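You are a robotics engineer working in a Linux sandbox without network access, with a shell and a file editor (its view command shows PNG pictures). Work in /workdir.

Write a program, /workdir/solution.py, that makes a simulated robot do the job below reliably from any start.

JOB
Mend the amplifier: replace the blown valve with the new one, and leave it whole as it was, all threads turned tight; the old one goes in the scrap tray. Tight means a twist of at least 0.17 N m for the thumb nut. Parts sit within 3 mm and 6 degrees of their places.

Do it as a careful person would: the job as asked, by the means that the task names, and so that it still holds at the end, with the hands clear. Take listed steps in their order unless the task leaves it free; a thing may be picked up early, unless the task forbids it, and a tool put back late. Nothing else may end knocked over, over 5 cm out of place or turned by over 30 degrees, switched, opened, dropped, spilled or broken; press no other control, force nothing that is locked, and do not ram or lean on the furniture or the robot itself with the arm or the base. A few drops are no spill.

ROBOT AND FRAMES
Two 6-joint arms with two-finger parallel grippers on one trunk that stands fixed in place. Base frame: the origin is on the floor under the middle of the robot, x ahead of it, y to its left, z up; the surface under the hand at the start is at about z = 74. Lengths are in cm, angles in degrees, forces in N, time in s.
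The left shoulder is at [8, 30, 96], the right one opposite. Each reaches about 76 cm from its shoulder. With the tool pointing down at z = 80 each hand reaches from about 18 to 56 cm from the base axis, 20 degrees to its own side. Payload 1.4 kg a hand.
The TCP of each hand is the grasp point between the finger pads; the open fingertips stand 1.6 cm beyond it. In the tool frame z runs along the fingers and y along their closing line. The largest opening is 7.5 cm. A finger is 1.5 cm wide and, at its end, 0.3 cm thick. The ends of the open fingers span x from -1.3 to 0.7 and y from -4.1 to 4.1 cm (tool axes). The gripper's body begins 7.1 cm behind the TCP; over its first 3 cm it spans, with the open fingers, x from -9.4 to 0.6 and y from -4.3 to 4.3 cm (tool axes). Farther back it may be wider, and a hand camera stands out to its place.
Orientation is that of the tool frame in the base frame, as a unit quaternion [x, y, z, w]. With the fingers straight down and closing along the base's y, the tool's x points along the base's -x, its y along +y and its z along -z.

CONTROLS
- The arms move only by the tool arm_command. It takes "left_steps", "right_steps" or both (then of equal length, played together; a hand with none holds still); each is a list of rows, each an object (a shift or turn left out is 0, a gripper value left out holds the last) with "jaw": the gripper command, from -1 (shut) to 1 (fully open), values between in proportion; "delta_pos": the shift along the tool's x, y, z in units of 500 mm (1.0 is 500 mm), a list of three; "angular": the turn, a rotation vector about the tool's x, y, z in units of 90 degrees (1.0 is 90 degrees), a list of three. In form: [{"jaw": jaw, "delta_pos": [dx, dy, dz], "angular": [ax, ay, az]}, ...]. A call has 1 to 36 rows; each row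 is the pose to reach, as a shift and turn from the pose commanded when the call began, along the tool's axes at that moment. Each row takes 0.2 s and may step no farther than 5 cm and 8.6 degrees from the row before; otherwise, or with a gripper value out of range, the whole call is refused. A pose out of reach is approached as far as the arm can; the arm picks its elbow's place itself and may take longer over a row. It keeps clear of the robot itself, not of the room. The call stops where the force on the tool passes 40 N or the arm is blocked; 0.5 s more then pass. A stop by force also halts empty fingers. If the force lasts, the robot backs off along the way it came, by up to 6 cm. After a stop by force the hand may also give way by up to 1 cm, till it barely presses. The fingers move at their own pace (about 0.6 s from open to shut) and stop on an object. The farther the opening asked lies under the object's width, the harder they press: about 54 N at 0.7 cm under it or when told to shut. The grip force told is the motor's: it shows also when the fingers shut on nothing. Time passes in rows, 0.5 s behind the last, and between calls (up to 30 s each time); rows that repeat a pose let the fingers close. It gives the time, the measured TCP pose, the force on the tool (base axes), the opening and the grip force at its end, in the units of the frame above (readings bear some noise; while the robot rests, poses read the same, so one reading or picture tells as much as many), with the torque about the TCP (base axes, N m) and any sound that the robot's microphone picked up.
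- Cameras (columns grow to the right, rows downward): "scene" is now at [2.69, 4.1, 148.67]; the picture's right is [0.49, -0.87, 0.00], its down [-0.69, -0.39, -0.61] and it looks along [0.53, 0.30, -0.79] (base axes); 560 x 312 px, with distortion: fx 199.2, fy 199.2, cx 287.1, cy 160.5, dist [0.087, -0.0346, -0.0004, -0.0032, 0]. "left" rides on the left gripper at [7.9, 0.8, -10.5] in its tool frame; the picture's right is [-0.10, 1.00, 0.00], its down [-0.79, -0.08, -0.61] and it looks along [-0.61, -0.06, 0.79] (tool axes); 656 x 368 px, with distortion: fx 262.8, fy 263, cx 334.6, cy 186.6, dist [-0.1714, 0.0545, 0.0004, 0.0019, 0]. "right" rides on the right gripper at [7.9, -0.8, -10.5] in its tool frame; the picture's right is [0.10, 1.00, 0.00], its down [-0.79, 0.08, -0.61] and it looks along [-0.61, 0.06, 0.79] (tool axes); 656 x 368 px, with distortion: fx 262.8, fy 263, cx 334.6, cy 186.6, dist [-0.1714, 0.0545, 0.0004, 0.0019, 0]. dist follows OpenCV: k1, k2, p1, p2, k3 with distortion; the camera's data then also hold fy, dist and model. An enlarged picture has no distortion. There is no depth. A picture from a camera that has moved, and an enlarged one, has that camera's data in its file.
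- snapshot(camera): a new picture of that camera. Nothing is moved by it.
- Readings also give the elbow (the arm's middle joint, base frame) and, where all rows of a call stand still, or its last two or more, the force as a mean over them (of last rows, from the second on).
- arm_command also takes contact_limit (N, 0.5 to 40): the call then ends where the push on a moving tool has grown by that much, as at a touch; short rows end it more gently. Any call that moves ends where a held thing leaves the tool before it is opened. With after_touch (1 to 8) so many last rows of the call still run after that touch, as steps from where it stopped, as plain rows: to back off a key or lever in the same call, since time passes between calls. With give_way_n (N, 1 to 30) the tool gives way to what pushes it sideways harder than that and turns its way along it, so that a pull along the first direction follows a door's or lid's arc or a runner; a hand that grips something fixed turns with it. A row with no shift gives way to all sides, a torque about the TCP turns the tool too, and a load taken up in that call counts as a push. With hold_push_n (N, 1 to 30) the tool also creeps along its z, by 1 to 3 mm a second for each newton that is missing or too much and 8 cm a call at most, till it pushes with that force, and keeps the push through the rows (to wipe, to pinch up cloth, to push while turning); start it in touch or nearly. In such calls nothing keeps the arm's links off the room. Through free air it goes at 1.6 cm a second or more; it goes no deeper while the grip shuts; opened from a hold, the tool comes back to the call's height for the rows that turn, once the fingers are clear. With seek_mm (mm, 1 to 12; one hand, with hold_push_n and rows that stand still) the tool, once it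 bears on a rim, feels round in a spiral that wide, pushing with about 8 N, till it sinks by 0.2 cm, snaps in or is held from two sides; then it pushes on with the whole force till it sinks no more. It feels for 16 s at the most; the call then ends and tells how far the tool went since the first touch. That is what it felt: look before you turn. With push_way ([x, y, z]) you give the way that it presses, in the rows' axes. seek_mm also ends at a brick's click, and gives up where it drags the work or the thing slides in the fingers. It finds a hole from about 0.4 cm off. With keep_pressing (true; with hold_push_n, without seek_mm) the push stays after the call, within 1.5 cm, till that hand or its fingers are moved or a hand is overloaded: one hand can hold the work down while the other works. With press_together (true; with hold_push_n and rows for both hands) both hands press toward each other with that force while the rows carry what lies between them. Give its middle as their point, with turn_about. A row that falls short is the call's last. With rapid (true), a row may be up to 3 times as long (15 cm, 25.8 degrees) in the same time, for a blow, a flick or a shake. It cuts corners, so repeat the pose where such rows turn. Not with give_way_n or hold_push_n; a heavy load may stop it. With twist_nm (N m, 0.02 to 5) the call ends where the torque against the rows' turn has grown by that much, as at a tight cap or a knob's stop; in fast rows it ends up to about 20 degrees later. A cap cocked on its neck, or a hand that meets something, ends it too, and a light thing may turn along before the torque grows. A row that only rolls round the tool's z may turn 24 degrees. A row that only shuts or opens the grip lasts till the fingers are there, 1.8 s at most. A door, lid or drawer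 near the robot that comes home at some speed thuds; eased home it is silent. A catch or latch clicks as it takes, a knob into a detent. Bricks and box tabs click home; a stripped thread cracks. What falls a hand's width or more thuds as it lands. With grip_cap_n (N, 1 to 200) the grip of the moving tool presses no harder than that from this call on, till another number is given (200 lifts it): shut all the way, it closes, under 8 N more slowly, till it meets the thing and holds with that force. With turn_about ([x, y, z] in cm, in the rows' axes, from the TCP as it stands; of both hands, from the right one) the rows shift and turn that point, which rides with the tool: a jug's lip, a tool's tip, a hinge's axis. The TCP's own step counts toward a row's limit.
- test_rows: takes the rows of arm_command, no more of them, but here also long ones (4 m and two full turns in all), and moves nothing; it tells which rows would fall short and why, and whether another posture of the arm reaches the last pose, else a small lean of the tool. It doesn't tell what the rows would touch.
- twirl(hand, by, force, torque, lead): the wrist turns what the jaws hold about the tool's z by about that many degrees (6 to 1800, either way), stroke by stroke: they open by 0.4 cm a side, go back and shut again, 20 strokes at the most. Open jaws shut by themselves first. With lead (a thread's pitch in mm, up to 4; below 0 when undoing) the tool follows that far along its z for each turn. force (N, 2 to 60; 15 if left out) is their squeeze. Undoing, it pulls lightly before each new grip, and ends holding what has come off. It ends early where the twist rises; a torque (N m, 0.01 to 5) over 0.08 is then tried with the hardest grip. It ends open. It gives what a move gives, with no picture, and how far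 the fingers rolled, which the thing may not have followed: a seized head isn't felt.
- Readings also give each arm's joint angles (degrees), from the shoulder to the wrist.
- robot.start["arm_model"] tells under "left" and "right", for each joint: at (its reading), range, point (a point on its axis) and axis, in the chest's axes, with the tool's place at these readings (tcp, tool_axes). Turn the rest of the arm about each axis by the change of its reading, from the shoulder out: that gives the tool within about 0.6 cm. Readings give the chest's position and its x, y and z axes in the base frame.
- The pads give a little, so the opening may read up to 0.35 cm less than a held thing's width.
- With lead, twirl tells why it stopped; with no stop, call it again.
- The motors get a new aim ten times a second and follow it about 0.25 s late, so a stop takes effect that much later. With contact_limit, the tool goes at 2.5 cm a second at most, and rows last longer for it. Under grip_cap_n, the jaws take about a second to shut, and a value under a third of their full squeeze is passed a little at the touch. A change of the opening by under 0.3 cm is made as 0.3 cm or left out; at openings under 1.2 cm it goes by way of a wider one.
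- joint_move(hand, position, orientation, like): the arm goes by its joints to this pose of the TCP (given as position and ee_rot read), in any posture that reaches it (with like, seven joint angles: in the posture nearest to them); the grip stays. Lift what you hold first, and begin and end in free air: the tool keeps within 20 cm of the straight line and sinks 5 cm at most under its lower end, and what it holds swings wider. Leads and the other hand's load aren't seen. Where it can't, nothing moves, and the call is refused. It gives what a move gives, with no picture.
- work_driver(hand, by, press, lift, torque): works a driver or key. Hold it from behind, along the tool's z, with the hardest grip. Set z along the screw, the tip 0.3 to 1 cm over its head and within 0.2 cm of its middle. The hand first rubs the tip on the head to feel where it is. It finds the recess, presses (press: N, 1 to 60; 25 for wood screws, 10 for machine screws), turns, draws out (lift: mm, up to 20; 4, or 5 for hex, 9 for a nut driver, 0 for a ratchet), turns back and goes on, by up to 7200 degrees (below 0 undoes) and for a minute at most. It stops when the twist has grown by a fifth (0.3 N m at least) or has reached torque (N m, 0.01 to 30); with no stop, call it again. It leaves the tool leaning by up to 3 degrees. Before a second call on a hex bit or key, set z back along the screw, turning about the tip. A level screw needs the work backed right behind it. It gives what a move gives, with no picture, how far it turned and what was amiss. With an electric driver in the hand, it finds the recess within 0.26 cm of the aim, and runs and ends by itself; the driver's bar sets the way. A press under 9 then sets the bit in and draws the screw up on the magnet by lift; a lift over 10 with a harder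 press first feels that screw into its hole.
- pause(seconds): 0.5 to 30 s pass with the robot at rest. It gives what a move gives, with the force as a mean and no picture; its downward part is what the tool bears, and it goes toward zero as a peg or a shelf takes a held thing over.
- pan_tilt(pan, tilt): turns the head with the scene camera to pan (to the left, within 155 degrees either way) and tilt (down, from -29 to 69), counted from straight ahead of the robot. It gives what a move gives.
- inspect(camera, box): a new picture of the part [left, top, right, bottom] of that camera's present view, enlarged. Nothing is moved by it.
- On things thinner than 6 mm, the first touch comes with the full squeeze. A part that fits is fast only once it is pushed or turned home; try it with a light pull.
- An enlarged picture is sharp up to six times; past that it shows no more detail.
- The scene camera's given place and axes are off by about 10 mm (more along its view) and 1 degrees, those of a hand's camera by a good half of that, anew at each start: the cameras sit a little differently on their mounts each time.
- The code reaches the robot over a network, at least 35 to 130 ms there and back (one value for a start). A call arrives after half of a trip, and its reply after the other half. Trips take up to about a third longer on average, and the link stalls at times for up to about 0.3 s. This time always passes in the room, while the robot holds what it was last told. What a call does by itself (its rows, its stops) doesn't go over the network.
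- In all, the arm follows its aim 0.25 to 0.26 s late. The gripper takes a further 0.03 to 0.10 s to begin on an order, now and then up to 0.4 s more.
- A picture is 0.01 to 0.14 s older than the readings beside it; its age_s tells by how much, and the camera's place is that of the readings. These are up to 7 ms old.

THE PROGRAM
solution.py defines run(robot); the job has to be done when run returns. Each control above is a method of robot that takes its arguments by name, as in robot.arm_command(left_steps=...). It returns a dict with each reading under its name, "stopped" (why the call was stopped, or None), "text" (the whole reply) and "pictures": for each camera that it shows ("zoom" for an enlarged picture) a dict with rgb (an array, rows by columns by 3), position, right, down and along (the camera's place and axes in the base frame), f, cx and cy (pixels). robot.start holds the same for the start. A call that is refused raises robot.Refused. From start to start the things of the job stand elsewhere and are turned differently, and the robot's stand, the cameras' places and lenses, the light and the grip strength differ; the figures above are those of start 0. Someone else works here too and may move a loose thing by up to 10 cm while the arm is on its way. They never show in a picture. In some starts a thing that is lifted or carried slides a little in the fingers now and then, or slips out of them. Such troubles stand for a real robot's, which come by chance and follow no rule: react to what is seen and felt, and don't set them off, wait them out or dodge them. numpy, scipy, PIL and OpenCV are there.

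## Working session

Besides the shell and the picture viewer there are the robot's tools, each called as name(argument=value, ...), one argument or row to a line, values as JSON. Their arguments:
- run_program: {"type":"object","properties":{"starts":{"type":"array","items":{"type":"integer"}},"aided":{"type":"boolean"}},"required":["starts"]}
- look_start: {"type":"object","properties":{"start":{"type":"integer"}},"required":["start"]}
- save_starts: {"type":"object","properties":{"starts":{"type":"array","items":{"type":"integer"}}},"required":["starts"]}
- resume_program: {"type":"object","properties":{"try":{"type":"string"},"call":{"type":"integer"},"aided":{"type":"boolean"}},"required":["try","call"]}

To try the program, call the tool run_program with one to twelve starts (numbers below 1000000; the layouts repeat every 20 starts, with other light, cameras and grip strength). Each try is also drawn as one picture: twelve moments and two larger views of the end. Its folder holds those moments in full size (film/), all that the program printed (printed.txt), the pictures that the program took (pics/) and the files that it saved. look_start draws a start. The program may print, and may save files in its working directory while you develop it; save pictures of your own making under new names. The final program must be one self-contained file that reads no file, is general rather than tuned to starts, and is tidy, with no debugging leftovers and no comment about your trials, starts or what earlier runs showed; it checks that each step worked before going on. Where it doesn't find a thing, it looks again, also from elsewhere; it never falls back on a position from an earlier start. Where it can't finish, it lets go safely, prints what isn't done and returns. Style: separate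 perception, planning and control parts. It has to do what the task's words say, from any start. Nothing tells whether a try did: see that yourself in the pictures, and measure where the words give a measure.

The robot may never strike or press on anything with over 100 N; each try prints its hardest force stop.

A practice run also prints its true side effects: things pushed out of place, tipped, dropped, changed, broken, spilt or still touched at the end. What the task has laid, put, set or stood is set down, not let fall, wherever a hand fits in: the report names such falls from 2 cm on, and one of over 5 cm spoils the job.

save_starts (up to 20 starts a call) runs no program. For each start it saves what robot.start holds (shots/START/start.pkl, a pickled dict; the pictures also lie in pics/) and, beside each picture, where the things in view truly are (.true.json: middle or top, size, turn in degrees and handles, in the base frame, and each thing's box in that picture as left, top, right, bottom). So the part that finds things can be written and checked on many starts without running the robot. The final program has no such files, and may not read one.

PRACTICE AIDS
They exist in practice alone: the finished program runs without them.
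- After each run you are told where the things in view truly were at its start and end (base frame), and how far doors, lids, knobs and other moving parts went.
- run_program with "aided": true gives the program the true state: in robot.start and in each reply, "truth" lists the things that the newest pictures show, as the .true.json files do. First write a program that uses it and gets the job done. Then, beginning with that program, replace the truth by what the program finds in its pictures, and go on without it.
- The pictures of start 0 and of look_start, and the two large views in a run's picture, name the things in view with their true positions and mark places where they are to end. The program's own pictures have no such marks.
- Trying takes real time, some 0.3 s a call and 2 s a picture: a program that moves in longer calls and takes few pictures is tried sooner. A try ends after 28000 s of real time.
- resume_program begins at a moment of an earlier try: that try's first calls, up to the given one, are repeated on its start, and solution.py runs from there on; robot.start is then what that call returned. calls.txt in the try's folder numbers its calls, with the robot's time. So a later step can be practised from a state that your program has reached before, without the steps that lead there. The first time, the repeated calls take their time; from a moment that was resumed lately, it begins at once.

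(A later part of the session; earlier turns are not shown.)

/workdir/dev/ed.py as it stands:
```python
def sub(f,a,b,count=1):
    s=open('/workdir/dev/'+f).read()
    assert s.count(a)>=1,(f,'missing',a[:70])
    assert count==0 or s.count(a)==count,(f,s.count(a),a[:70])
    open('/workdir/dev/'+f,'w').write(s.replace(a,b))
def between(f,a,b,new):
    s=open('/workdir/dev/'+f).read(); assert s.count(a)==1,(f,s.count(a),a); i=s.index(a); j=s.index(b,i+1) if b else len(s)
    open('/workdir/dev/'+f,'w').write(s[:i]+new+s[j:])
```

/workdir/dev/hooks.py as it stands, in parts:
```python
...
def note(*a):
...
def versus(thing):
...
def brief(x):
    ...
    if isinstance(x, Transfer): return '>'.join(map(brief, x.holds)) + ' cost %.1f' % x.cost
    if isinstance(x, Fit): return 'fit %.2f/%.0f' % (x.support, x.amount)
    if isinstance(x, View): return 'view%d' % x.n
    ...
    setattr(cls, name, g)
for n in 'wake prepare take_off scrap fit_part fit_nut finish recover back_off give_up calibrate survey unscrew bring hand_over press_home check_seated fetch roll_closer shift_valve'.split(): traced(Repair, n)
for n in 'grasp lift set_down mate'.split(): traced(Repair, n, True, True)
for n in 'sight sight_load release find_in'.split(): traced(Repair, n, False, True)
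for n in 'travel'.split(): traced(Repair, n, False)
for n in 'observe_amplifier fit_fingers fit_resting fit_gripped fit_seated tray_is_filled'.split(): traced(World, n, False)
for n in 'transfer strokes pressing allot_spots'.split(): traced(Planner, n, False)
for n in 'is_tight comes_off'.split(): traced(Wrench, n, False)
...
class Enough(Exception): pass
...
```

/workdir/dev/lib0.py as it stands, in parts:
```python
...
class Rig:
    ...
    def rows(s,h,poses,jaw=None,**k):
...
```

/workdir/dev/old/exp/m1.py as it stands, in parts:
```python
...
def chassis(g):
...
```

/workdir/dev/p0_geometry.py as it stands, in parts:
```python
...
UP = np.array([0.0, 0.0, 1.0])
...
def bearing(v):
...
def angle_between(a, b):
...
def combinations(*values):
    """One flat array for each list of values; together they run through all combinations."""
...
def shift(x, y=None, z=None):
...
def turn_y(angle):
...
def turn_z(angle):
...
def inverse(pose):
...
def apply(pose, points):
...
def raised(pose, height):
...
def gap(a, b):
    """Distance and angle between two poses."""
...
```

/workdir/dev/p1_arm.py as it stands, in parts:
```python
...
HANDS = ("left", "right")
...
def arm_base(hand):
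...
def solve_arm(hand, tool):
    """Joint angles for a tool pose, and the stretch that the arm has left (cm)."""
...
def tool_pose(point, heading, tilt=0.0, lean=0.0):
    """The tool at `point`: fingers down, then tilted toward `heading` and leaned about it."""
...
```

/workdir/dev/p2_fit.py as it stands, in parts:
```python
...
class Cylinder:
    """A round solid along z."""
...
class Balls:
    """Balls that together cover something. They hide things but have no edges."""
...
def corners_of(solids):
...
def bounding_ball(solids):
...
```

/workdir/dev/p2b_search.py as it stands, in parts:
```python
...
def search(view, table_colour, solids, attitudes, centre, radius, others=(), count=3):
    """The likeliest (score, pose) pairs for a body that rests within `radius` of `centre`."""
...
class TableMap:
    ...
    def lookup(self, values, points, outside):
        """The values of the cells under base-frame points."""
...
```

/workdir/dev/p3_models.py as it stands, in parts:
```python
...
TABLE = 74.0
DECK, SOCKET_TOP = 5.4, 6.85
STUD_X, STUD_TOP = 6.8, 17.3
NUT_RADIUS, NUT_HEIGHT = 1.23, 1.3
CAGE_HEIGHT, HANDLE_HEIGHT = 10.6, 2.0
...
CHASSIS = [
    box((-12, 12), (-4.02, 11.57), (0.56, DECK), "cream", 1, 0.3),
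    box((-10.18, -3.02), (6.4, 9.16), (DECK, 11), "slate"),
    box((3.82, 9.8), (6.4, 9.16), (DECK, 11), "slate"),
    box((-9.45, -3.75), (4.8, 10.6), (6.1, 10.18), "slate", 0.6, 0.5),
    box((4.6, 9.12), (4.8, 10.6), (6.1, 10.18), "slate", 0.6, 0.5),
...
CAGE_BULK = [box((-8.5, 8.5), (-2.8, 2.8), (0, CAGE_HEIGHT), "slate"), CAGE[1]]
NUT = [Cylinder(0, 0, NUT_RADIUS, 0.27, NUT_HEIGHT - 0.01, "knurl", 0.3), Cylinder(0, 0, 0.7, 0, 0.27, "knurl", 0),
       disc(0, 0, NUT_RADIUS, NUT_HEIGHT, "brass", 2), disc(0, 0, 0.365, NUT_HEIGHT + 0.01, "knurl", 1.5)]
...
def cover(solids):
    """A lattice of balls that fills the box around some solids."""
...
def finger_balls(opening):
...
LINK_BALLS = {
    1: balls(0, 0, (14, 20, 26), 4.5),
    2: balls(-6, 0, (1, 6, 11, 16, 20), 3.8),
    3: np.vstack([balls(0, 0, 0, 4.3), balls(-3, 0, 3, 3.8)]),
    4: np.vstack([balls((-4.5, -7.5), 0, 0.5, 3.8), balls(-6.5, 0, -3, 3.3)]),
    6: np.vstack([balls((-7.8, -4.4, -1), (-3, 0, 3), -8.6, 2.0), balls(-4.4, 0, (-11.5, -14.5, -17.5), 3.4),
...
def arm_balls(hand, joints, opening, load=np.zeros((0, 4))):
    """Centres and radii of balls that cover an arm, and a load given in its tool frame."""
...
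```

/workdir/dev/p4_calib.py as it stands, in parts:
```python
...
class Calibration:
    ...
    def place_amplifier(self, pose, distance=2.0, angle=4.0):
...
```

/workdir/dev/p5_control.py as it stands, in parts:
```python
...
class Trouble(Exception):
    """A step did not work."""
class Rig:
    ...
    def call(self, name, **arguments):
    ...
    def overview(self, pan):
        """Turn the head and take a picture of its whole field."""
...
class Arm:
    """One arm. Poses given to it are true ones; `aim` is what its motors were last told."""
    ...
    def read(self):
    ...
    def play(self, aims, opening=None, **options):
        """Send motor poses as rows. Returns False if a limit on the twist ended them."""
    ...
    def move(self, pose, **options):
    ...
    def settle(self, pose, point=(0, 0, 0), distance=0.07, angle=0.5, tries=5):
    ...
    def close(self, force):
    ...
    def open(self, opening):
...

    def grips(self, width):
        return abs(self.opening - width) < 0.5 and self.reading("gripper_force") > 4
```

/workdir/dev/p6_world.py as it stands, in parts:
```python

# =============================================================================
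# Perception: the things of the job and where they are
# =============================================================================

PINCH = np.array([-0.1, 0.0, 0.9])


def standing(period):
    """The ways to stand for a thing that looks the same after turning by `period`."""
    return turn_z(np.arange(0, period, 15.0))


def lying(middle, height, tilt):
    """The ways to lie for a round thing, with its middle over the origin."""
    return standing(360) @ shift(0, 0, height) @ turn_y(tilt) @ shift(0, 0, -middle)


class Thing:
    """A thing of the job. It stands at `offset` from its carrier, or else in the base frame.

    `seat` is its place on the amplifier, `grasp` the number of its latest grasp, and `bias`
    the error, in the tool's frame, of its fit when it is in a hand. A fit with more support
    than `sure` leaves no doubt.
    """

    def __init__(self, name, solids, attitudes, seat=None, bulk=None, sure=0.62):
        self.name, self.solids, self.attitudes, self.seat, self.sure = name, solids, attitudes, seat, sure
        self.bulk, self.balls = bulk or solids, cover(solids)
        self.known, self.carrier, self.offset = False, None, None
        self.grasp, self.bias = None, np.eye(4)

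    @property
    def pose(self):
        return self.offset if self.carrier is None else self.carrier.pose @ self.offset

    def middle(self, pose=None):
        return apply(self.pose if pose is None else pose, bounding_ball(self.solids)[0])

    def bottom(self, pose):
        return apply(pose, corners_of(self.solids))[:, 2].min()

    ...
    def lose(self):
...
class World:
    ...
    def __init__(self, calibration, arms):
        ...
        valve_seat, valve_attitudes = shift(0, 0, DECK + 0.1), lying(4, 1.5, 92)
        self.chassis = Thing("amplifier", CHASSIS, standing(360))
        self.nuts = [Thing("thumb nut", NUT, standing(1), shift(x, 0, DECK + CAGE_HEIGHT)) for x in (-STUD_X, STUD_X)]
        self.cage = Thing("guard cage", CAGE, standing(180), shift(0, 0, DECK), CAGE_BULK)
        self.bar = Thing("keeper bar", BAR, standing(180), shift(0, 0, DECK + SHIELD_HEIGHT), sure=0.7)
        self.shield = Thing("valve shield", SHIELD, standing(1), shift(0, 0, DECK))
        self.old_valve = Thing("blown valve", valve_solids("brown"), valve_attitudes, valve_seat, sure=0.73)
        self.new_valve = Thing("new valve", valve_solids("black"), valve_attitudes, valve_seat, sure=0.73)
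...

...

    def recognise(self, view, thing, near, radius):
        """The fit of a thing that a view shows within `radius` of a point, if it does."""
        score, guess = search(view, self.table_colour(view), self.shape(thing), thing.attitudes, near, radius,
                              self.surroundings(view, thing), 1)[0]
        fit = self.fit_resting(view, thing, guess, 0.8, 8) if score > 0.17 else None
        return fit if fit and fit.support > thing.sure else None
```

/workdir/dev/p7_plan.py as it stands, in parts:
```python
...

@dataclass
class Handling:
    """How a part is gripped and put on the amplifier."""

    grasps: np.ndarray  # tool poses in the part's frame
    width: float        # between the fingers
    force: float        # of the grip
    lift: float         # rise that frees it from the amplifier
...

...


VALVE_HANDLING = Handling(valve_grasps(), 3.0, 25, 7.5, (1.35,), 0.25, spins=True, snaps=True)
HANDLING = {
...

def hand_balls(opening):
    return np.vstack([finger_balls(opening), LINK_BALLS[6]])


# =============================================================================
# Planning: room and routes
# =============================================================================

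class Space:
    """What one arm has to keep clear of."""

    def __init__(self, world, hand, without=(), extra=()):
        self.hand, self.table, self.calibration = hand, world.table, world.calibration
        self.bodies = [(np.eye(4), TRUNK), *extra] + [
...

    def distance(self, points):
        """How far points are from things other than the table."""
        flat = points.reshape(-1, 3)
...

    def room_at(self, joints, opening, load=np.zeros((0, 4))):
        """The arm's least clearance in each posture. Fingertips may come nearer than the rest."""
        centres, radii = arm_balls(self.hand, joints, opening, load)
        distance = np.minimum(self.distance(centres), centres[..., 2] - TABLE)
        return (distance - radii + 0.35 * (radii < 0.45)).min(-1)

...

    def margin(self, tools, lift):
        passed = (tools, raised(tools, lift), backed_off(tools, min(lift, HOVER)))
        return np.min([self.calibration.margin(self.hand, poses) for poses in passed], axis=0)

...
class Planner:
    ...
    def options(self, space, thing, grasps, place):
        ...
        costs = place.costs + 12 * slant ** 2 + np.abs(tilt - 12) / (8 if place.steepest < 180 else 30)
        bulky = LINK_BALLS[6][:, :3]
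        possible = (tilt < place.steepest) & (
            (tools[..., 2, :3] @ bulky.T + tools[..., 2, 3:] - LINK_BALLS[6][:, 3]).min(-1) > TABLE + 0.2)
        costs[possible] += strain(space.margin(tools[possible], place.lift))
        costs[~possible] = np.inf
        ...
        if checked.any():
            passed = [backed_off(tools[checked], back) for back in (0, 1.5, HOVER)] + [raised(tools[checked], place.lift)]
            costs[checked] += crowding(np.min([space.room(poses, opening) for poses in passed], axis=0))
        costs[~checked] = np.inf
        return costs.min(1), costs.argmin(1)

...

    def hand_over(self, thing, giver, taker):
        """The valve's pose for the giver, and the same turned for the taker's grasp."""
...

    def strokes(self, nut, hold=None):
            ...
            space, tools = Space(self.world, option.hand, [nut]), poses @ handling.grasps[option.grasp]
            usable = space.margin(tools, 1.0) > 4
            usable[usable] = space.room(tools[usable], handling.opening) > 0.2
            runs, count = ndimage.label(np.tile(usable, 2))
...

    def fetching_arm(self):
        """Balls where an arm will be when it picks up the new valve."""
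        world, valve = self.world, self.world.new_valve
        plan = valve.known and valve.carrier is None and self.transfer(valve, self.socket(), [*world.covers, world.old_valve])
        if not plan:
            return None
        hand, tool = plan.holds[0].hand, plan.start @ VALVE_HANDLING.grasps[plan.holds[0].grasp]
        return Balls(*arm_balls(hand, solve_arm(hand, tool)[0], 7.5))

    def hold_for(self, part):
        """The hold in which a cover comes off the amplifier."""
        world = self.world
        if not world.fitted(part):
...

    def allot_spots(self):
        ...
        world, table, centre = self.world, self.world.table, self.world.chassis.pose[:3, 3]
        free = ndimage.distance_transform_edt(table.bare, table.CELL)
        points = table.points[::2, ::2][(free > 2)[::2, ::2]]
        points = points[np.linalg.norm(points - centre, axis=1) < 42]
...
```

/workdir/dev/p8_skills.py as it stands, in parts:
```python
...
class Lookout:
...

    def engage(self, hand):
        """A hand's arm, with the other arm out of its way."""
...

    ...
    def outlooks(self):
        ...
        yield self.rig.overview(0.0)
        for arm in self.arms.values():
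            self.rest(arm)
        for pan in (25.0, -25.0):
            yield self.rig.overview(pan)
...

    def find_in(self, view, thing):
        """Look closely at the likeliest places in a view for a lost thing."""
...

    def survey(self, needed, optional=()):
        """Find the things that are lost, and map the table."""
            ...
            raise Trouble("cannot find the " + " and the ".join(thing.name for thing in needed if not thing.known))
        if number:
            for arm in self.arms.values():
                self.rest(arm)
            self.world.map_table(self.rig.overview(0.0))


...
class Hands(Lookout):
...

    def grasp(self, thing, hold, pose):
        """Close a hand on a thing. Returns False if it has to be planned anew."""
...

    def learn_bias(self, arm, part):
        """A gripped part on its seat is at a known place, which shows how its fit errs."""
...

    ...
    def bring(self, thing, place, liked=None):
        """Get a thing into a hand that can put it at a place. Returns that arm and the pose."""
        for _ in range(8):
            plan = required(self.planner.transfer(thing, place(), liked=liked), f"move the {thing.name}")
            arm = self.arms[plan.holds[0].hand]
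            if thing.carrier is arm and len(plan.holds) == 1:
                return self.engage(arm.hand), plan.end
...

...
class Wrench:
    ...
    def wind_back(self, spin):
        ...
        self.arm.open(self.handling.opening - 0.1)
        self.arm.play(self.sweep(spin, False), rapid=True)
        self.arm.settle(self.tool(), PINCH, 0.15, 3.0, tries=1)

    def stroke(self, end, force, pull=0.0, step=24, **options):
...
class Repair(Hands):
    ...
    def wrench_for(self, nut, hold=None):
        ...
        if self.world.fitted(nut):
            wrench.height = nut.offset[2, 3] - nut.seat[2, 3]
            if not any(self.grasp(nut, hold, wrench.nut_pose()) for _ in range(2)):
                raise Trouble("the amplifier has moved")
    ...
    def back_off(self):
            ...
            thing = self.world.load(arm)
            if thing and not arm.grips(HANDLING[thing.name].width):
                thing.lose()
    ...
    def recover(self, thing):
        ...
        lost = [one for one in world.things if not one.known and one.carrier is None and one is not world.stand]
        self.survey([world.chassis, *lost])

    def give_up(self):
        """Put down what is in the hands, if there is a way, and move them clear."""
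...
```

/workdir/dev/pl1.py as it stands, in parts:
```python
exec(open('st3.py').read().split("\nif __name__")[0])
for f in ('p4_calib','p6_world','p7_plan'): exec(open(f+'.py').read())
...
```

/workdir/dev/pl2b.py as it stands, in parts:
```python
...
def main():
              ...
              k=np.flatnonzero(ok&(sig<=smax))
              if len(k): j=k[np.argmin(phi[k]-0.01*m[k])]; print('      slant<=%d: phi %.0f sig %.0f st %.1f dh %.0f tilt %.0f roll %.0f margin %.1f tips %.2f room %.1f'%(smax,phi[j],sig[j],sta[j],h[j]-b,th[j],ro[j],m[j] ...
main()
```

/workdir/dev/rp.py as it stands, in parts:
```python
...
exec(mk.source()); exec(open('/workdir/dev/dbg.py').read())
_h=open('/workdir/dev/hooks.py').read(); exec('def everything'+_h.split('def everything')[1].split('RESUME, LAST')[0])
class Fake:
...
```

```bash
cd /workdir/dev && sed -n 39,43p p0_geometry.py && sed -n 84,93p p0_geometry.py && cat > /tmp/e3.py <<'EOF'
exec(open('/workdir/dev/ed.py').read())
sub('p7_plan.py','''@dataclass
class Handling:''','''def all_round(heights, headings, steepest, spins):
    """Pinches of a thing's z axis at every tilt, deep and shallow, in rows of those alike but for a spin."""
    grasps = pinch_at(*combinations(heights, headings, np.arange(-steepest, steepest + 1, 5)))
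    return turn_z(np.arange(0, 360, 360 / spins)) @ np.concatenate([grasps, grasps @ shift(0, 0, -0.3)])[:, None]


@dataclass
class Handling:''')
sub('p7_plan.py','''    grasps: np.ndarray  # tool poses in the part's frame
''','''    grasps: np.ndarray  # tool poses in the part's frame
    rescues: np.ndarray  # many more of them, for a part that lies badly
''')
between('p7_plan.py','VALVE_HANDLING = Handling(','    "blown valve"','''VALVE_HANDLING = Handling(valve_grasps(), all_round((2.1, 4.1, 5.8), 0, 150, 72),
                          3.0, 25, 7.5, (1.35,), 0.25, spins=True, snaps=True)
HANDLING = {
    "thumb nut": Handling(fingertips_at(0.35, 0, np.arange(10, 36, 5)), all_round(0.8, 0, 180, 72),
                          2.4, 30, 4.0, (1.3,), 0.12, spins=True),
    "guard cage": Handling(pinch_at(11.9, *combinations((-90, 90), np.arange(-30, 41, 10))), all_round(11.9, 90, 55, 2),
                           4.8, 200, 13.5, (9.6, 1.6), 0.2, slides=3.0),
    "keeper bar": Handling(fingertips_at(0.18, *combinations((0, 180), np.arange(-20, 36, 5))), all_round(0.6, 0, 55, 2),
                           1.75, 35, 5.0, (3.1, 1.8), 0.13, slides=4.0),
    "valve shield": Handling(pinch_at(7.3, *combinations(np.arange(0, 360, 15), (10, 20, 30))), all_round(6.5, 0, 120, 72),
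                             4.05, 30, 13.0, (2.9, 1.45), 0.25, snaps=True),
''')
sub('p7_plan.py','''    def margin(self, tools, lift):
''','''    def room_to_work(self, tools, opening, lift):
        """The least room on the way to each tool pose and away from it."""
        passed = [backed_off(tools, back) for back in (0, 1.5, HOVER)] + [raised(tools, lift)]
        return np.min([self.room(poses, opening) for poses in passed], axis=0)

    def margin(self, tools, lift):
''')
sub('p7_plan.py','''            passed = [backed_off(tools[checked], back) for back in (0, 1.5, HOVER)] + [raised(tools[checked], place.lift)]
            costs[checked] += crowding(np.min([space.room(poses, opening) for poses in passed], axis=0))
''','''            costs[checked] += crowding(space.room_to_work(tools[checked], opening, place.lift))
''')
sub('p7_plan.py','''        bulky = LINK_BALLS[6][:, :3]
        possible = (tilt < place.steepest) & (
            (tools[..., 2, :3] @ bulky.T + tools[..., 2, 3:] - LINK_BALLS[6][:, 3]).min(-1) > TABLE + 0.2)
''','''        possible = (tilt < place.steepest) & over_table(tools, LINK_BALLS[6])
''')
sub('p7_plan.py','''def hand_balls(opening):
    return np.vstack([finger_balls(opening), LINK_BALLS[6]])
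''','''def hand_balls(opening):
    return np.vstack([finger_balls(opening), LINK_BALLS[6]])


def keep_off(radii):
    """How far the centres of balls keep from things. Fingertips may come nearer than the rest."""
    return radii - 0.35 * (radii < 0.45)


def over_table(tools, rows):
    """Whether balls that ride with the tool stay clear of the table."""
    return (tools[..., 2, :3] @ rows[:, :3].T + tools[..., 2, 3:] - keep_off(rows[:, 3])).min(-1) > TABLE + 0.2
''')
sub('p7_plan.py','''        """The arm's least clearance in each posture. Fingertips may come nearer than the rest."""''','''        """The arm's least clearance in each posture."""''')
sub('p7_plan.py','''        return (distance - radii + 0.35 * (radii < 0.45)).min(-1)''','''        return (distance - keep_off(radii)).min(-1)''')
sub('p7_plan.py','''# =============================================================================
# Planning: the moves of the job
''','''# =============================================================================
# Planning: shifting a thing that lies badly
# =============================================================================

@dataclass
class Rescue:
    """A way to take a thing just as it lies. `grasp` holds once the fingers have squared it."""

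    cost: float
    hand: str
    grasp: np.ndarray
    tool: np.ndarray
    opening: float


class Rescuer:
    """Finds how to take a thing that no usual grasp suits, and where to leave it handier."""

    TILTS = np.arange(-35, 76, 5)

    def __init__(self, world, thing):
        self.world, self.thing, self.handling = world, thing, HANDLING[thing.name]
        self.spaces = {hand: Space(world, hand, [thing]) for hand in HANDS}

    def endings(self, grasps):
        """The thing on the table for each grasp and tilt of the tool, and how far from upright that is."""
        poses = tool_pose((0, 0, 0), 0, self.TILTS) @ inverse(grasps)[:, None]
        poses = raised(poses, TABLE + 0.3 - apply(poses, corners_of(self.thing.solids))[..., 2].min(-1))
        off = np.abs(angle_between(poses[..., :3, 2], UP)[..., None] - self.thing.slopes)
        costs = np.where(off < 16, (off / 6) ** 2 + self.thing.slopes / 2, np.inf).min(-1)
        return poses, np.where(over_table(poses @ grasps[:, None], hand_balls(self.handling.opening)), costs, np.inf)

    def pinches(self, hand, skew):
        """The best few rescues by a hand whose fingers are turned by `skew` against the thing."""
        grasps, space, opening = self.handling.rescues, self.spaces[hand], self.handling.opening + 0.04 * abs(skew)
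        tools = self.thing.pose @ grasps
        points = tools[..., :3, :3] @ PINCH + tools[..., :3, 3]
        tools = shift(points) @ turn_z(skew) @ shift(-points) @ tools
        shallow = np.arange(len(grasps)) >= len(grasps) / 2
        costs = 12 * tools[..., 2, 1] ** 2 + (self.endings(grasps[:, 0])[1].min(1) + 2 * shallow + (skew / 7) ** 2)[:, None]
        usable = np.isfinite(costs) & (np.abs(tools[..., 2, 1]) < 0.6) & over_table(tools, hand_balls(opening))
        grasps, tools, costs = grasps[usable], tools[usable], costs[usable]
        costs += strain(space.margin(tools, HOVER))
        best = np.argsort(costs)[:min(600, np.isfinite(costs).sum())]
        if not len(best):
            return []
        costs = costs[best] + crowding(space.room_to_work(tools[best], opening, HOVER))
        return [Rescue(costs[i], hand, grasps[best[i]], tools[best[i]], opening)
                for i in np.argsort(costs)[:5] if np.isfinite(costs[i])]

    def rescues(self):
        found = [one for hand in HANDS for skew in (0, -12, 12, -24, 24) for one in self.pinches(hand, skew)]
        return sorted(found, key=lambda one: one.cost)

    def place(self, hand, grasp):
        """Poses on bare table, with room around them and within easy reach of a hand."""
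        table, size = self.world.table, bounding_ball(self.thing.solids)[1]
        points = table.points[::3, ::3].reshape(-1, 3)
        room = np.minimum(table.lookup(table.free(), points, 0), self.spaces[hand].distance(points + 2 * UP)) - size
        reach = np.linalg.norm((points - arm_base(hand))[:, :2], axis=1)
        costs = (0.3 * np.maximum(6 - room, 0) ** 2 + ((reach - 43) / 7) ** 2
                 + 0.15 * np.linalg.norm(points - self.thing.middle(), axis=1))
        best = np.argsort(np.where(room > 0, costs, np.inf))[:min(60, (room > 0).sum()):3]
        (poses,), (ending_costs,) = self.endings(grasp[None])
        spot, heading, tilt = combinations(best, np.arange(0, 360, 15), np.flatnonzero(np.isfinite(ending_costs)))
        spot, tilt = spot.astype(int), tilt.astype(int)
        return Place(shift(points[spot] - TABLE * UP) @ turn_z(heading) @ poses[tilt], costs=costs[spot] + ending_costs[tilt])


# =============================================================================
# Planning: the moves of the job
''')
sub('p7_plan.py','''    def hand_over(self, thing, giver, taker):''','''    def rescue(self, thing):
        """A way to take a thing, unless it is in a hand, and the pose to leave it in; or None."""
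        rescuer, arm = Rescuer(self.world, thing), thing.carrier
        for rescue in [Rescue(0, arm.hand, inverse(thing.offset), arm.pose, 0)] if arm else rescuer.rescues()[:12]:
            place = rescuer.place(rescue.hand, rescue.grasp)
            if len(place.poses):
                (cost,), (index,) = self.options(rescuer.spaces[rescue.hand], thing, rescue.grasp[None], place)
                if np.isfinite(cost):
                    return rescue, place.poses[index]
        return None

    def hand_over(self, thing, giver, taker):''')
between('p7_plan.py','    def fetching_arm(self):','    def hold_for','''    def fetching_arm(self):
        """Balls where an arm will be when it picks up the new valve."""
        world, valve = self.world, self.world.new_valve
        if not valve.known or valve.carrier is not None:
            return None
        parts = [*world.covers, world.old_valve]
        plan = self.transfer(valve, self.socket(), parts)
        ways = [(plan.holds[0].hand, plan.start @ VALVE_HANDLING.grasps[plan.holds[0].grasp])] if plan else [
            (rescue.hand, rescue.tool) for rescue in Rescuer(world, valve, parts).rescues()]
        return next((Balls(*arm_balls(hand, solve_arm(hand, tool)[0], 7.5)) for hand, tool in ways), None)

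''')
sub('p7_plan.py','''    def __init__(self, world, thing):
        self.world, self.thing, self.handling = world, thing, HANDLING[thing.name]
        self.spaces = {hand: Space(world, hand, [thing]) for hand in HANDS}
''','''    def __init__(self, world, thing, without=()):
        self.world, self.thing, self.handling = world, thing, HANDLING[thing.name]
        self.spaces = {hand: Space(world, hand, [thing, *without]) for hand in HANDS}
''')
sub('p7_plan.py','''        free = ndimage.distance_transform_edt(table.bare, table.CELL)
''','''        free = table.free()
''')
sub('p2b_search.py','''    def distance(self, points):
        """How far base-frame''','''    def free(self):
        """For each cell, how far the table is bare around it."""
        return ndimage.distance_transform_edt(self.bare, self.CELL)

    def distance(self, points):
        """How far base-frame''')
sub('p6_world.py','''        self.bulk, self.balls = bulk or solids, cover(solids)
''','''        self.bulk, self.balls = bulk or solids, cover(solids)
        self.slopes = np.unique(np.rint(angle_between(attitudes[:, :3, 2], UP)))
''')
sub('p6_world.py','''        self.chassis = Thing("amplifier", CHASSIS, standing(360))
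        self.nuts = [Thing("thumb nut", NUT, standing(1), shift(x, 0, DECK + CAGE_HEIGHT)) for x in (-STUD_X, STUD_X)]
''','''        nut_attitudes = np.vstack([standing(1), lying(0.7, NUT_RADIUS, 90), [shift(0, 0, NUT_HEIGHT) @ turn_y(180)]])
        self.chassis = Thing("amplifier", CHASSIS, standing(360))
        self.nuts = [Thing("thumb nut", NUT, nut_attitudes, shift(x, 0, DECK + CAGE_HEIGHT)) for x in (-STUD_X, STUD_X)]
''')
sub('p6_world.py','''SHIELD, standing(1), shift''','''SHIELD, np.vstack([standing(1), lying(4.4, 2.04, 90)]), shift''')
between('p6_world.py','    def recognise(self',None,'''    def recognise(self, view, thing, near, radius):
        """The fit of a thing that a view shows within `radius` of a point, if it does."""
        colour, others, fits = self.table_colour(view), self.surroundings(view, thing), []
        for slope in thing.slopes:
            attitudes = thing.attitudes[np.abs(angle_between(thing.attitudes[:, :3, 2], UP) - slope) < 1]
            score, guess = search(view, colour, self.shape(thing), attitudes, near, radius, others, 1)[0]
            if score > 0.17:
                fits.append(self.fit_resting(view, thing, guess, 0.8, 8))
        return max((fit for fit in fits if fit.support > thing.sure), key=lambda fit: fit.support, default=None)
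''')
EOF
python3 /tmp/e3.py && cat > pl3.py <<'EOF'
exec(open("pl1.py").read().rsplit("if __name__",1)[0])
def main():
  np.set_printoptions(precision=1,suppress=True,linewidth=170)
  for s in (40,25,31,38,21):
    W,P,w=make(s); V=W.new_valve; t=time.time()
    P.allot_spots(); t1=time.time()
    for p,pose in P.spots.items(): p.put(pose)
    W.things.remove(W.old_valve)
    r=P.rescue(V)
    print('layout',s%20,len(P.spots),'spots %.1f rescue %.1f'%(t1-t,time.time()-t1))
    if r:
        R,end=r; sp=Space(W,R.hand,[V]); print('  ',R.hand,'cost %.1f open %.1f'%(R.cost,R.opening),'pinch',apply(R.grasp,PINCH),'tilt %.0f slant %.0f'%(angle_between(R.tool[:3,2],-UP),np.degrees(np.arcsin(R.tool[2,1]))),'margin',sp.margin(R.tool,HOVER).round(1),'room',sp.room_to_work(R.tool[None],R.opening,HOVER),'end',V.middle(end),'tilt %.0f'%angle_between((end@R.grasp)[:3,2],-UP),'slope %.0f'%angle_between(end[:3,2],UP))
        V.put(shift(*V.middle(end)[:2],75.5)@turn_z(bearing(end[:3,2]))@turn_y(92)@shift(0,0,-4)); print('   then',show(P.transfer(V,P.socket())))
main()
EOF
OMP_NUM_THREADS=1 python3 pl3.py
```

```text
def combinations(*values):
    """One flat array for each list of values; together they run through all combinations."""
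    return [axis.ravel() for axis in np.meshgrid(*values, indexing="ij")]


def apply(pose, points):
    points = np.asarray(points, float)
    origin = pose[..., :3, 3] if points.ndim == 1 else pose[..., None, :3, 3]
    return points @ np.swapaxes(pose[..., :3, :3], -1, -2) + origin


def raised(pose, height):
    return shift(0, 0, height) @ pose


layout 0 5 spots 3.2 rescue 0.7
   left cost 54.2 open 4.8 pinch [0.  0.  5.8] tilt 47 slant 0 margin 7.5 room [0.8] end [65.3 33.7 75.9] tilt 45 slope 90
   then l(2.1,-45)>r(5.5,60) 27.6
layout 5 5 spots 3.4 rescue 0.6
   left cost 70.4 open 5.3 pinch [-0.2  0.1  6. ] tilt 49 slant 15 margin 5.9 room [0.4] end [49.7 -9.5 75.8] tilt 45 slope 90
   then r(2.1,-75)>l(5.5,15) 14.7
layout 11 5 spots 4.2 rescue 0.9
   left cost 53.1 open 4.3 pinch [-0.3  0.1  5.7] tilt 31 slant -15 margin 13.3 room [0.6] end [48.8 49.  75.9] tilt 25 slope 95
   then l(2.1,105)>r(5.5,30) 16.7
layout 18 5 spots 2.7 rescue 0.5
   right cost 59.3 open 4.3 pinch [-0.2  0.1  1.9] tilt 46 slant -20 margin 3.3 room [0.5] end [ 49.7 -29.   75.9] tilt 40 slope 95
   then r(2.1,105)>l(5.5,15) 14.4
layout 1 5 spots 2.5 rescue 0.3
```

```bash
cd /workdir/dev && cat > /tmp/e4.py <<'EOF'
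exec(open('/workdir/dev/ed.py').read())
between('p8_skills.py','    def grasp(self, thing, hold, pose):','    def learn_bias','''    def pinch(self, arm, thing, tool, opening):
        """Close a hand on a thing at a tool pose. Returns False if that has to be planned anew."""
        handling, planned, grasp = HANDLING[thing.name], tool, inverse(thing.pose) @ tool
        self.travel(self.engage(arm.hand), backed_off(tool, HOVER), opening)
        for _ in range(2):
            before, hover = tool, arm.pose
            if self.world.fitted(thing):
                self.need_amplifier(arm)
            else:
                self.sight(thing, arm.hand)
            tool = thing.pose @ grasp
            if ((np.array(gap(planned, tool)) > (1.6, 7)).any() or gap(hover, arm.pose)[0] > 2
                    or self.calibration.margin(arm.hand, tool) < 1.5):
                return False
            if gap(before, tool)[0] < 0.5:
                break
            arm.move(backed_off(tool, HOVER - 1), step=1)
        arm.move(backed_off(tool, 2.5), step=1.2)
        arm.settle(backed_off(tool, 2.5), PINCH, 0.2, 1.5, tries=2)
        arm.move(tool, step=0.8)
        if gap(arm.pose, tool)[0] > 0.9:
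            raise Trouble(f"something keeps the fingers from the {thing.name}")
        arm.settle(tool, PINCH, 0.1, 1.0, tries=3)
        arm.close(handling.force)
        return True

    def grasp(self, thing, hold, pose):
        """Take hold of a thing, at a pose that differs from its own by a spin at most."""
        arm, handling = self.arms[hold.hand], HANDLING[thing.name]
        tool = pose @ handling.grasps[hold.grasp]
        thing.put(pose, thing.carrier)
        if not self.pinch(arm, thing, tool, self.planner.opening(arm.hand, thing, tool)):
            return False
        if not arm.grips(handling.width):
            raise Trouble(f"the fingers missed the {thing.name}")
        thing.grasp = hold.grasp
        return True

    def rescue(self, thing):
        """Take a thing just as it lies, or as it sits in the hand, and leave it handier."""
        rescue, pose = required(self.planner.rescue(thing), f"get at the {thing.name}")
        arm = self.arms[rescue.hand]
        if thing.carrier is None:
            if not self.pinch(arm, thing, rescue.tool, rescue.opening):
                return
            if not arm.grips(HANDLING[thing.name].width + 0.3, 0.8):
                raise Trouble(f"the fingers missed the {thing.name}")
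            thing.put(arm.pose @ inverse(rescue.grasp), arm)
            thing.grasp, thing.bias, arm.droop = None, np.eye(4), np.zeros(6)
            arm.move(raised(arm.pose, HOVER), step=0.6)
        self.travel(arm, raised(pose @ inverse(thing.offset), HOVER))
        self.sight_load(arm, thing)
        self.set_down(arm, thing, raised(pose, TABLE + 0.3 - thing.bottom(pose)))
        self.find_near(arm.hand, thing, thing.pose)
        if not thing.known:
            raise Trouble(f"the {thing.name} has rolled away")

''')
between('p8_skills.py','        for _ in range(8):\n            plan = required(self.planner.transfer','            if thing.carrier is arm and len','''        for _ in range(12):
            usual = thing.carrier not in self.arms.values() or thing.grasp is not None
            plan = self.planner.transfer(thing, place(), liked=liked) if usual else None
            if plan is None and not self.world.fitted(thing):
                self.rescue(thing)
                continue
            arm = self.arms[required(plan, f"move the {thing.name}").holds[0].hand]
''')
sub('p5_control.py','''    def grips(self, width):
        return abs(self.opening - width) < 0.5 and''','''    def grips(self, width, slack=0.5):
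        return abs(self.opening - width) < slack and''')
between('p8_skills.py','    def find_in(self, view, thing):','    def survey(','''    def find_near(self, camera, thing, guess):
        """Find out whether, and how, a thing lies near a pose."""
        view, amplifier = self.picture_of(camera, thing, guess, margin=14), thing is self.world.chassis
        fit = self.world.recognise(view, thing, guess[:3, 3] if amplifier else thing.middle(guess), 2.5)
        thing.known = False
        if fit and amplifier:
            self.calibration.place_amplifier(fit.pose)
            thing.known = self.world.observe_amplifier(view) is not None
        elif fit:
            thing.put(fit.pose)
            if len(thing.slopes) > 1 and np.linalg.norm(thing.middle() - view.pose[:3, 3]) > 36:
                self.look_closely(thing)

    def look_closely(self, thing):
        """Check with a hand's camera on a small thing that was made out from afar."""
        target = thing.middle()
        for hand in sorted(HANDS, key=lambda side: np.linalg.norm(target - arm_base(side))):
            for tool in self.planner.viewpoints(hand, target, (20, 25, 31), 3, 2):
                self.travel(self.engage(hand), tool, Arm.OPEN)
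                self.find_near(hand, thing, thing.pose)
                if thing.known:
                    return
        thing.lose()

    def find_in(self, view, thing):
        """Look at the likeliest places in a view for a lost thing."""
        for guess in self.world.guesses(view, thing):
            self.find_near(view.camera, thing, guess)
            if thing.known:
                return

''')
sub('p8_skills.py','''        if number:
            for arm in self.arms.values():
                self.rest(arm)
            self.world.map_table(self.rig.overview(0.0))
''','''        if number:
            self.rest_arms()
            self.world.map_table(self.rig.overview(0.0))
''')
sub('p8_skills.py','''        for arm in self.arms.values():
            self.rest(arm)
''','''        self.rest_arms()
''',3)
sub('p8_skills.py','''    def engage(self, hand):''','''    def rest_arms(self):
        for arm in self.arms.values():
            self.rest(arm)

    def engage(self, hand):''')
sub('p8_skills.py','''        self.survey([world.chassis, *lost])
''','''        self.survey([world.chassis, *lost])
        self.planner.spots.clear()
''')
sub('p8_skills.py','''            if thing and not arm.grips(HANDLING[thing.name].width):''','''            if thing and not arm.grips(HANDLING[thing.name].width, 1.1):''')
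sub('p8_skills.py','''        self.arm.play(self.sweep(spin, False), rapid=True)
        self.arm.settle(self.tool(), PINCH, 0.15, 3.0, tries=1)
''','''        self.arm.droop /= 2
        self.arm.play(self.sweep(spin, False), rapid=True)
        self.arm.settle(self.tool(), PINCH, 0.15, 3.0, tries=1)
        self.arm.settle(self.tool(), PINCH, 0.4, 5.0, tries=3)
''')
sub('p7_plan.py','''            usable = space.margin(tools, 1.0) > 4
''','''            margin = space.margin(tools, 1.0)
            usable = margin > np.clip(margin.max() / 3, 4, 12)
''')
sub('p8_skills.py','''            wrench.height = nut.offset[2, 3] - nut.seat[2, 3]
''','''            wrench.height = nut.offset[2, 3] - nut.seat[2, 3]
''')
sub('p3_models.py','''NUT = [Cylinder(0, 0, NUT_RADIUS, 0.27, NUT_HEIGHT - 0.01, "knurl", 0.3), Cylinder(0, 0, 0.7, 0, 0.27, "knurl", 0),''','''NUT = [Cylinder(0, 0, NUT_RADIUS, 0.27, NUT_HEIGHT - 0.01, "knurl", 0.3), Cylinder(0, 0, 0.7, 0, 0.27, "knurl", 0),''')
sub('hooks.py',"check_seated fetch roll_closer shift_valve'","check_seated look_closely screw_down'")
sub('hooks.py',"'grasp lift set_down mate'","'grasp lift set_down mate rescue'")
sub('hooks.py',"release find_in'","release find_in find_near'")
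sub('hooks.py',"pressing allot_spots'","pressing allot_spots rescue'")
sub('hooks.py',"    if isinstance(x, Fit)","    if isinstance(x, Rescue): return '%s cost %.0f open %.1f pinch %s tilt %.0f' % (x.hand, x.cost, x.opening, apply(x.grasp, PINCH), angle_between(x.tool[:3, 2], -UP))\n    if isinstance(x, Fit)")
EOF
python3 /tmp/e4.py; grep -n "rest_arms" p8_skills.py | head -20; sed -n '/def rest_arms/,/+3p' p8_skills.py 2>/dev/null; grep -n "def rest_arms" -A3 p8_skills.py
```

```text
30:    def rest_arms(self):
106:        self.rest_arms()
162:            self.rest_arms()
543:        self.rest_arms()
656:        self.rest_arms()
30:    def rest_arms(self):
31-        for arm in self.arms.values():
32-            self.rest(arm)
33-
```

```bash
cd /workdir/dev && cat > /tmp/e5.py <<'EOF'
exec(open('/workdir/dev/ed.py').read())
between('p8_skills.py','''            if number == 0:
                self.world.map_table''','\n\n# =====','''            if all(thing.known for thing in needed):
                self.rest_arms()
                self.world.map_table(self.rig.overview(0.0))
                return
        raise Trouble("cannot find the " + " and the ".join(thing.name for thing in needed if not thing.known))
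''')
EOF
python3 /tmp/e5.py; cat > x_drop.py <<'EOF'
def _exp(self, nut):
    self.unscrew(nut); rng = np.random.default_rng(int(self.world.chassis.pose[0, 3] * 10))
    for k in range(5):
        arm = nut.carrier; self.planner.allot_spots(); pose = self.planner.spots[self.world.cage]
        tool = raised(pose @ inverse(nut.offset), 0); 
        cands = [raised(pose, (6, 9, 12, 7, 10)[k]) @ turn_z(a) @ turn_y(b) @ inverse(nut.offset) for a in range(0, 360, 15) for b in ((35, -35, 30, -30) if k % 2 == 0 else (15, -15))]
        cands = [c for c in cands if self.calibration.margin(arm.hand, c) > 8 and Space(self.world, arm.hand).room(c[None], 5)[0] > 1.5]
        self.travel(arm, cands[rng.integers(len(cands))]); arm.open(5); note('== DROP', k)
        self.rig.call('pause', seconds=2)
        for attempt in range(3):
            try:
                self.recover(nut); note('found', versus(nut)); self.bring(nut, lambda: self.planner.seat(nut)); self.sight_load(nut.carrier, nut); break
            except Trouble: pass
        else: raise Enough()
Repair.take_off = _exp
EOF
./mk.py dev last=1 x_drop.py
```

```text
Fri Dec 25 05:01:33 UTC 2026
```

run_program(
  starts=[2,4,8,12],
  aided=true,
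)

```text
start 2: the program ran to its end; ended at 592 s after 299 calls; force stops 1, the hardest at 52 N; side effects: none; picture: runs/025_start2/film.png
truly, at the start (base frame, cm): valve amplifier middle [50.6, 18.9, 82.6], turned -100.0 degrees; guard cage middle [46.8, 19.6, 85.7], turned -100.0 degrees; new valve middle [63.1, -8.2, 75.5], turned -149.0 degrees; valve shield middle [46.8, 19.6, 83.8], turned -100.0 degrees; thumb nut middle [48.0, 26.3, 90.6], turned -100.0 degrees; thumb nut middle [45.6, 12.9, 90.6], turned -100.0 degrees; scrap tray top [42.7, -10.8, 74.4], turned 90.0 degrees; transistor middle [44.7, -35.0, 74.7], turned -90.0 degrees; transistor middle [38.7, -41.2, 74.7], turned -90.0 degrees; white jack socket middle [50.7, -34.8, 74.7], turned -90.0 degrees; yellow potentiometer middle [44.7, -41.2, 75.7], turned -90.0 degrees; blue potentiometer middle [50.7, -41.2, 75.7], turned -90.0 degrees; black jack socket middle [56.7, -35.2, 74.7], turned -90.0 degrees; pedal battery middle [37.7, -48.2, 74.8], turned -90.0 degrees; scrap tray middle [42.7, -10.8, 75.5], turned -90.0 degrees; circuit board middle [49.2, -48.2, 75.6], turned -90.0 degrees
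truly, at the end (base frame, cm): valve amplifier middle [50.6, 18.9, 82.6], turned -100.0 degrees; guard cage middle [46.8, 19.6, 85.7], turned -100.0 degrees; new valve middle [63.1, -8.2, 75.5], turned -149.0 degrees; valve shield middle [46.8, 19.6, 83.8], turned -100.0 degrees; thumb nut middle [40.4, 41.0, 75.2], turned -91.0 degrees; thumb nut middle [45.6, 12.9, 90.6], turned -100.0 degrees; scrap tray top [42.7, -10.8, 74.4], turned 90.0 degrees; pedal battery middle [37.7, -48.2, 74.8], turned -90.0 degrees; yellow potentiometer middle [44.7, -41.2, 75.7], turned -90.0 degrees; circuit board middle [49.2, -48.2, 75.6], turned -90.0 degrees; pedal base middle [49.2, -59.0, 75.0], turned -90.0 degrees; parts rest middle [49.2, -48.2, 74.6], turned -90.0 degrees; pedal cover middle [49.2, -69.8, 75.5], turned -90.0 degrees; blue potentiometer middle [50.7, -41.2, 75.7], turned -90.0 degrees; white jack socket middle [50.7, -34.8, 74.7], turned -90.0 degrees; red potentiometer middle [56.7, -41.2, 75.7], turned -90.0 degrees
enough

start 4: the program ran to its end; ended at 729 s after 329 calls; force stops 0; side effects: none; picture: runs/025_start4/film.png
truly, at the start (base frame, cm): valve amplifier middle [47.0, -12.7, 82.6], turned -173.0 degrees; guard cage middle [46.6, -9.0, 85.7], turned -173.0 degrees; new valve middle [42.4, -36.1, 75.6], turned -168.0 degrees; valve shield middle [46.6, -9.0, 83.8], turned -173.0 degrees; thumb nut middle [53.4, -8.2, 90.6], turned -173.0 degrees; thumb nut middle [39.8, -9.7, 90.6], turned -173.0 degrees; scrap tray top [22.6, -30.8, 74.4], turned 45.0 degrees; valve stand middle [32.9, -40.2, 74.9], turned -135.0 degrees; scrap tray middle [22.6, -30.8, 75.5], turned -135.0 degrees; leaflet middle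 [67.1, -39.8, 87.3], turned -142.0 degrees; black jack socket middle [15.2, -57.9, 74.7], turned -135.0 degrees; white jack socket middle [11.2, -53.4, 74.7], turned -135.0 degrees; red potentiometer middle [11.0, -62.2, 75.7], turned -135.0 degrees; blue potentiometer middle [6.7, -57.9, 75.7], turned -135.0 degrees
truly, at the end (base frame, cm): valve amplifier middle [47.0, -12.7, 82.6], turned -173.0 degrees; guard cage middle [46.6, -9.0, 85.7], turned -173.0 degrees; new valve middle [42.4, -36.1, 75.6], turned -168.0 degrees; valve shield middle [46.6, -9.0, 83.8], turned -173.0 degrees; thumb nut middle [58.2, 5.9, 74.6], turned 1.0 degrees; thumb nut middle [39.8, -9.7, 90.6], turned -173.0 degrees; scrap tray top [22.6, -30.8, 74.4], turned 45.0 degrees; valve stand middle [32.9, -40.2, 74.9], turned -135.0 degrees; scrap tray middle [22.6, -30.8, 75.5], turned -135.0 degrees; leaflet middle [67.1, -39.8, 87.3], turned -142.0 degrees
enough

start 8: the program ran to its end; ended at 479 s after 287 calls; force stops 0; side effects: va nut0 is still touched; picture: runs/025_start8/film.png
truly, at the start (base frame, cm): valve amplifier middle [48.5, 28.4, 82.6], turned -79.0 degrees; guard cage middle [44.8, 27.7, 85.7], turned -79.0 degrees; new valve middle [62.8, 9.4, 75.6], turned -177.0 degrees; valve shield middle [44.8, 27.7, 83.8], turned -79.0 degrees; thumb nut middle [46.0, 21.0, 90.6], turned -79.0 degrees; scrap tray top [47.7, -5.8, 74.4], turned 90.0 degrees; transistor middle [43.7, -36.2, 74.7], turned -90.0 degrees; transistor middle [49.7, -30.0, 74.7], turned -90.0 degrees; yellow potentiometer middle [49.7, -36.2, 75.7], turned -90.0 degrees; pedal battery middle [42.7, -43.2, 74.8], turned -90.0 degrees; white jack socket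 middle [55.7, -29.8, 74.7], turned -90.0 degrees; blue potentiometer middle [55.7, -36.2, 75.7], turned -90.0 degrees; circuit board middle [54.2, -43.2, 75.6], turned -90.0 degrees; parts rest middle [54.2, -43.2, 74.6], turned -90.0 degrees; black jack socket middle [61.7, -30.2, 74.7], turned -90.0 degrees; red potentiometer middle [61.7, -36.2, 75.7], turned -90.0 degrees
truly, at the end (base frame, cm): valve amplifier middle [48.5, 28.4, 82.6], turned -79.0 degrees; guard cage middle [44.8, 27.7, 85.7], turned -79.0 degrees; new valve middle [62.8, 9.4, 75.6], turned -177.0 degrees; valve shield middle [44.8, 27.7, 83.8], turned -79.0 degrees; thumb nut middle [45.4, 10.4, 78.4], turned -33.0 degrees; thumb nut middle [46.0, 21.0, 90.6], turned -79.0 degrees; scrap tray top [47.7, -5.8, 74.4], turned 90.0 degrees; scrap tray middle [47.7, -5.8, 75.5], turned -90.0 degrees; valve stand middle [61.7, -5.2, 74.9], turned -90.0 degrees; pedal battery middle [42.7, -43.2, 74.8], turned -90.0 degrees; leaflet middle [82.8, 5.7, 87.3], turned -96.0 degrees; white jack socket middle [55.7, -29.8, 74.7], turned -90.0 degrees; pedal base middle [54.2, -54.0, 75.0], turned -90.0 degrees; pedal cover middle [54.2, -64.8, 75.5], turned -90.0 degrees; yellow potentiometer middle [49.7, -36.2, 75.7], turned -90.0 degrees; circuit board middle [54.2, -43.2, 75.6], turned -90.0 degrees
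undone: [] time 478.7

start 12: the program ran to its end; ended at 323 s after 173 calls; force stops 0; side effects: none; picture: runs/025_start12/film.png
truly, at the start (base frame, cm): valve amplifier middle [47.6, 15.2, 82.6], turned -69.0 degrees; guard cage middle [44.0, 13.9, 85.7], turned -69.0 degrees; new valve middle [64.6, -3.5, 75.5], turned -141.0 degrees; valve shield middle [44.0, 13.9, 83.8], turned -69.0 degrees; thumb nut middle [41.6, 20.2, 90.6], turned -69.0 degrees; thumb nut middle [46.4, 7.5, 90.6], turned -69.0 degrees; scrap tray top [69.7, -16.3, 74.4], turned 135.0 degrees; scrap tray middle [69.7, -16.3, 75.5], turned -45.0 degrees; leaflet middle [76.6, 29.9, 87.3], turned -35.0 degrees
truly, at the end (base frame, cm): valve amplifier middle [47.6, 15.2, 82.6], turned -69.0 degrees; guard cage middle [44.0, 13.9, 85.7], turned -69.0 degrees; new valve middle [64.6, -3.5, 75.5], turned -141.0 degrees; valve shield middle [44.0, 13.9, 83.8], turned -69.0 degrees; thumb nut middle [33.2, 11.3, 74.6], turned -130.0 degrees; thumb nut middle [46.4, 7.5, 90.6], turned -69.0 degrees; scrap tray top [69.7, -16.3, 74.4], turned 135.0 degrees
enough
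```

```bash
cd /workdir/dev && for s in 2 4 8 12; do echo "--- $s"; awk '/DROP 0/{s=1} s' ../runs/025_start$s/trace.txt | grep "DROP\|found\|TROUBLE\|rescue(.*->\|stopped\|look_closely\|-> True\|-> False\|sight_load" | sed 's/  */ /g; s/\[ /[/g; s/ \]/]/g; s/thumb nut/nut/g; s/nut at //' | cut -d' ' -f2,4- | cut -c1-125 | head -48; done
```

```text
--- 2
92 == DROP 0
104 look_closely(nut)
110 found [37.66 27.73 74.36] err [-0.84 0.13 -0.24] tilt 0.1/180
114 !! stopped: stopped in row 1 (left hand): the force on the tool passed its limit at 52 N (the readings are from after the
114 !! TROUBLE the left arm was stopped (stopped in row 1 (left hand): the force on the tool passed its limit at 52 N (the re
124 found [37.74 27.68 74.25] err [-0.76 0.08 -0.35] tilt 0.1/180
134 -> True [37.72 27.69 74.36] err [-0.78 0.09 -0.34] tilt 0.1/180 
138 sight_load(left, nut) -> [37.75 27.69 78.65] err [-0.65 0.09 -0.35] tilt 0.3/180 
140 == DROP 1
152 look_closely(nut)
158 look_closely(nut)
168 look_closely(nut)
173 look_closely(nut)
174 look_closely(nut)
188 look_closely(nut)
200 look_closely(nut)
206 look_closely(nut)
240 !! TROUBLE cannot find the nut
251 look_closely(nut)
252 look_closely(nut)
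258 found [47.7 40.62 75.08] err [-0.9 0.22 -0.12] tilt 90.2/90
258 rescue(nut) -> (left cost 46 open 3.8 pinch [0. 0. 0.8] tilt 0,@[38.8 41.5 75.5]) 
270 sight_load(left, nut) -> [39.3 41.37 79.03] err [-0.8 0.37 -0.27] tilt 91.2/91 
277 !! TROUBLE the nut has rolled away
288 look_closely(nut)
294 found [39.27 41.29 75.09] err [-1.13 0.29 -0.11] tilt 90.1/90
294 rescue(nut) -> (left cost 12 open 3.8 pinch [0. 0. 0.8] tilt 25,@[48.9 41.1 74.5]) 
299 !! TROUBLE the nut is not where it was
--- 4
146 == DROP 0
207 !! TROUBLE cannot find the nut
267 !! TROUBLE cannot find the nut
329 !! TROUBLE cannot find the nut
--- 8
91 == DROP 0
103 look_closely(nut)
109 found [38.13 9. 74.55] err [0.43 0.1 -0.05] tilt 0.1/0
117 -> True [38.36 8.91 74.6] err [0.66 0.11 -0.1] tilt 0.3/0 
120 sight_load(left, nut) -> [38.14 9.01 78.53] err [0.74 0.01 -0.07] tilt 0.5/1 
123 == DROP 1
149 look_closely(nut)
155 found [40.95 51.66 74.42] err [-0.45 0.46 -0.18] tilt 0.3/180
164 -> True [41.31 51.7 74.43] err [-0.09 0.5 -0.27] tilt 0.2/180 
167 sight_load(left, nut) -> [41.07 51.57 78.21] err [0.07 0.57 -0.29] tilt 0.4/179 
169 == DROP 2
181 look_closely(nut)
189 found [41.83 13.76 74.61] err [0.53 0.16 0.01] tilt 0.2/0
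198 -> True [41.86 14.15 74.61] err [0.66 0.55 -0.09] tilt 0.1/0 
201 sight_load(left, nut) -> [41.49 14.26 78.47] err [0.59 0.56 -0.03] tilt 0.7/1 
203 == DROP 3
215 look_closely(nut)
221 found [51.82 47.05 74.63] err [0.02 0.35 0.03] tilt 179.9/180
221 rescue(nut) -> (left cost 54 open 3.8 pinch [0.1 0.14 0.55] tilt 35,@[44.1 49.1 75.6]) cpu 1.8
225 !! TROUBLE the nut is not where it was
236 look_closely(nut)
242 found [51.74 47.14 74.42] err [-0.06 0.44 -0.18] tilt 0.2/180
251 -> True [51.77 47.17 74.4] err [-0.03 0.47 -0.2] tilt 0.3/180 
255 sight_load(left, nut) -> [51.85 47.14 78.77] err [0.05 0.54 -0.33] tilt 0.5/180 
257 == DROP 4
269 look_closely(nut)
275 found [46.22 10.54 74.34] err [0.42 0.34 -0.26] tilt 0.2/180
284 -> True [46.32 10.61 74.37] err [0.62 0.31 -0.33] tilt 0.3/179 
287 sight_load(left, nut) -> [46.01 11.02 78.01] err [0.61 0.62 -0.39] tilt 1.7/178 
--- 12
90 == DROP 0
102 look_closely(nut)
108 found [33.91 11.38 74.79] err [0.71 0.08 0.19] tilt 179.8/0
108 rescue(nut) -> (left cost 52 open 3.8 pinch [0.06 -0.16 0.55] tilt 35,@[47.2 37. 75.6]) cpu 4.7
114 !! TROUBLE the nut is not where it was
139 look_closely(nut)
145 found [33.91 11.39 74.8] err [0.71 0.09 0.2] tilt 179.8/0
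145 rescue(nut) -> (left cost 51 open 3.8 pinch [0.06 -0.16 0.55] tilt 35,@[35.2 5.5 75.6]) cpu 4.8
150 !! TROUBLE the nut is not where it was
161 look_closely(nut)
167 found [33.92 11.43 74.8] err [0.72 0.13 0.2] tilt 179.8/0
167 rescue(nut) -> (left cost 51 open 3.8 pinch [0.06 -0.16 0.55] tilt 35,@[47.2 37. 75.6]) cpu 4.5
173 !! TROUBLE the nut is not where it was
```

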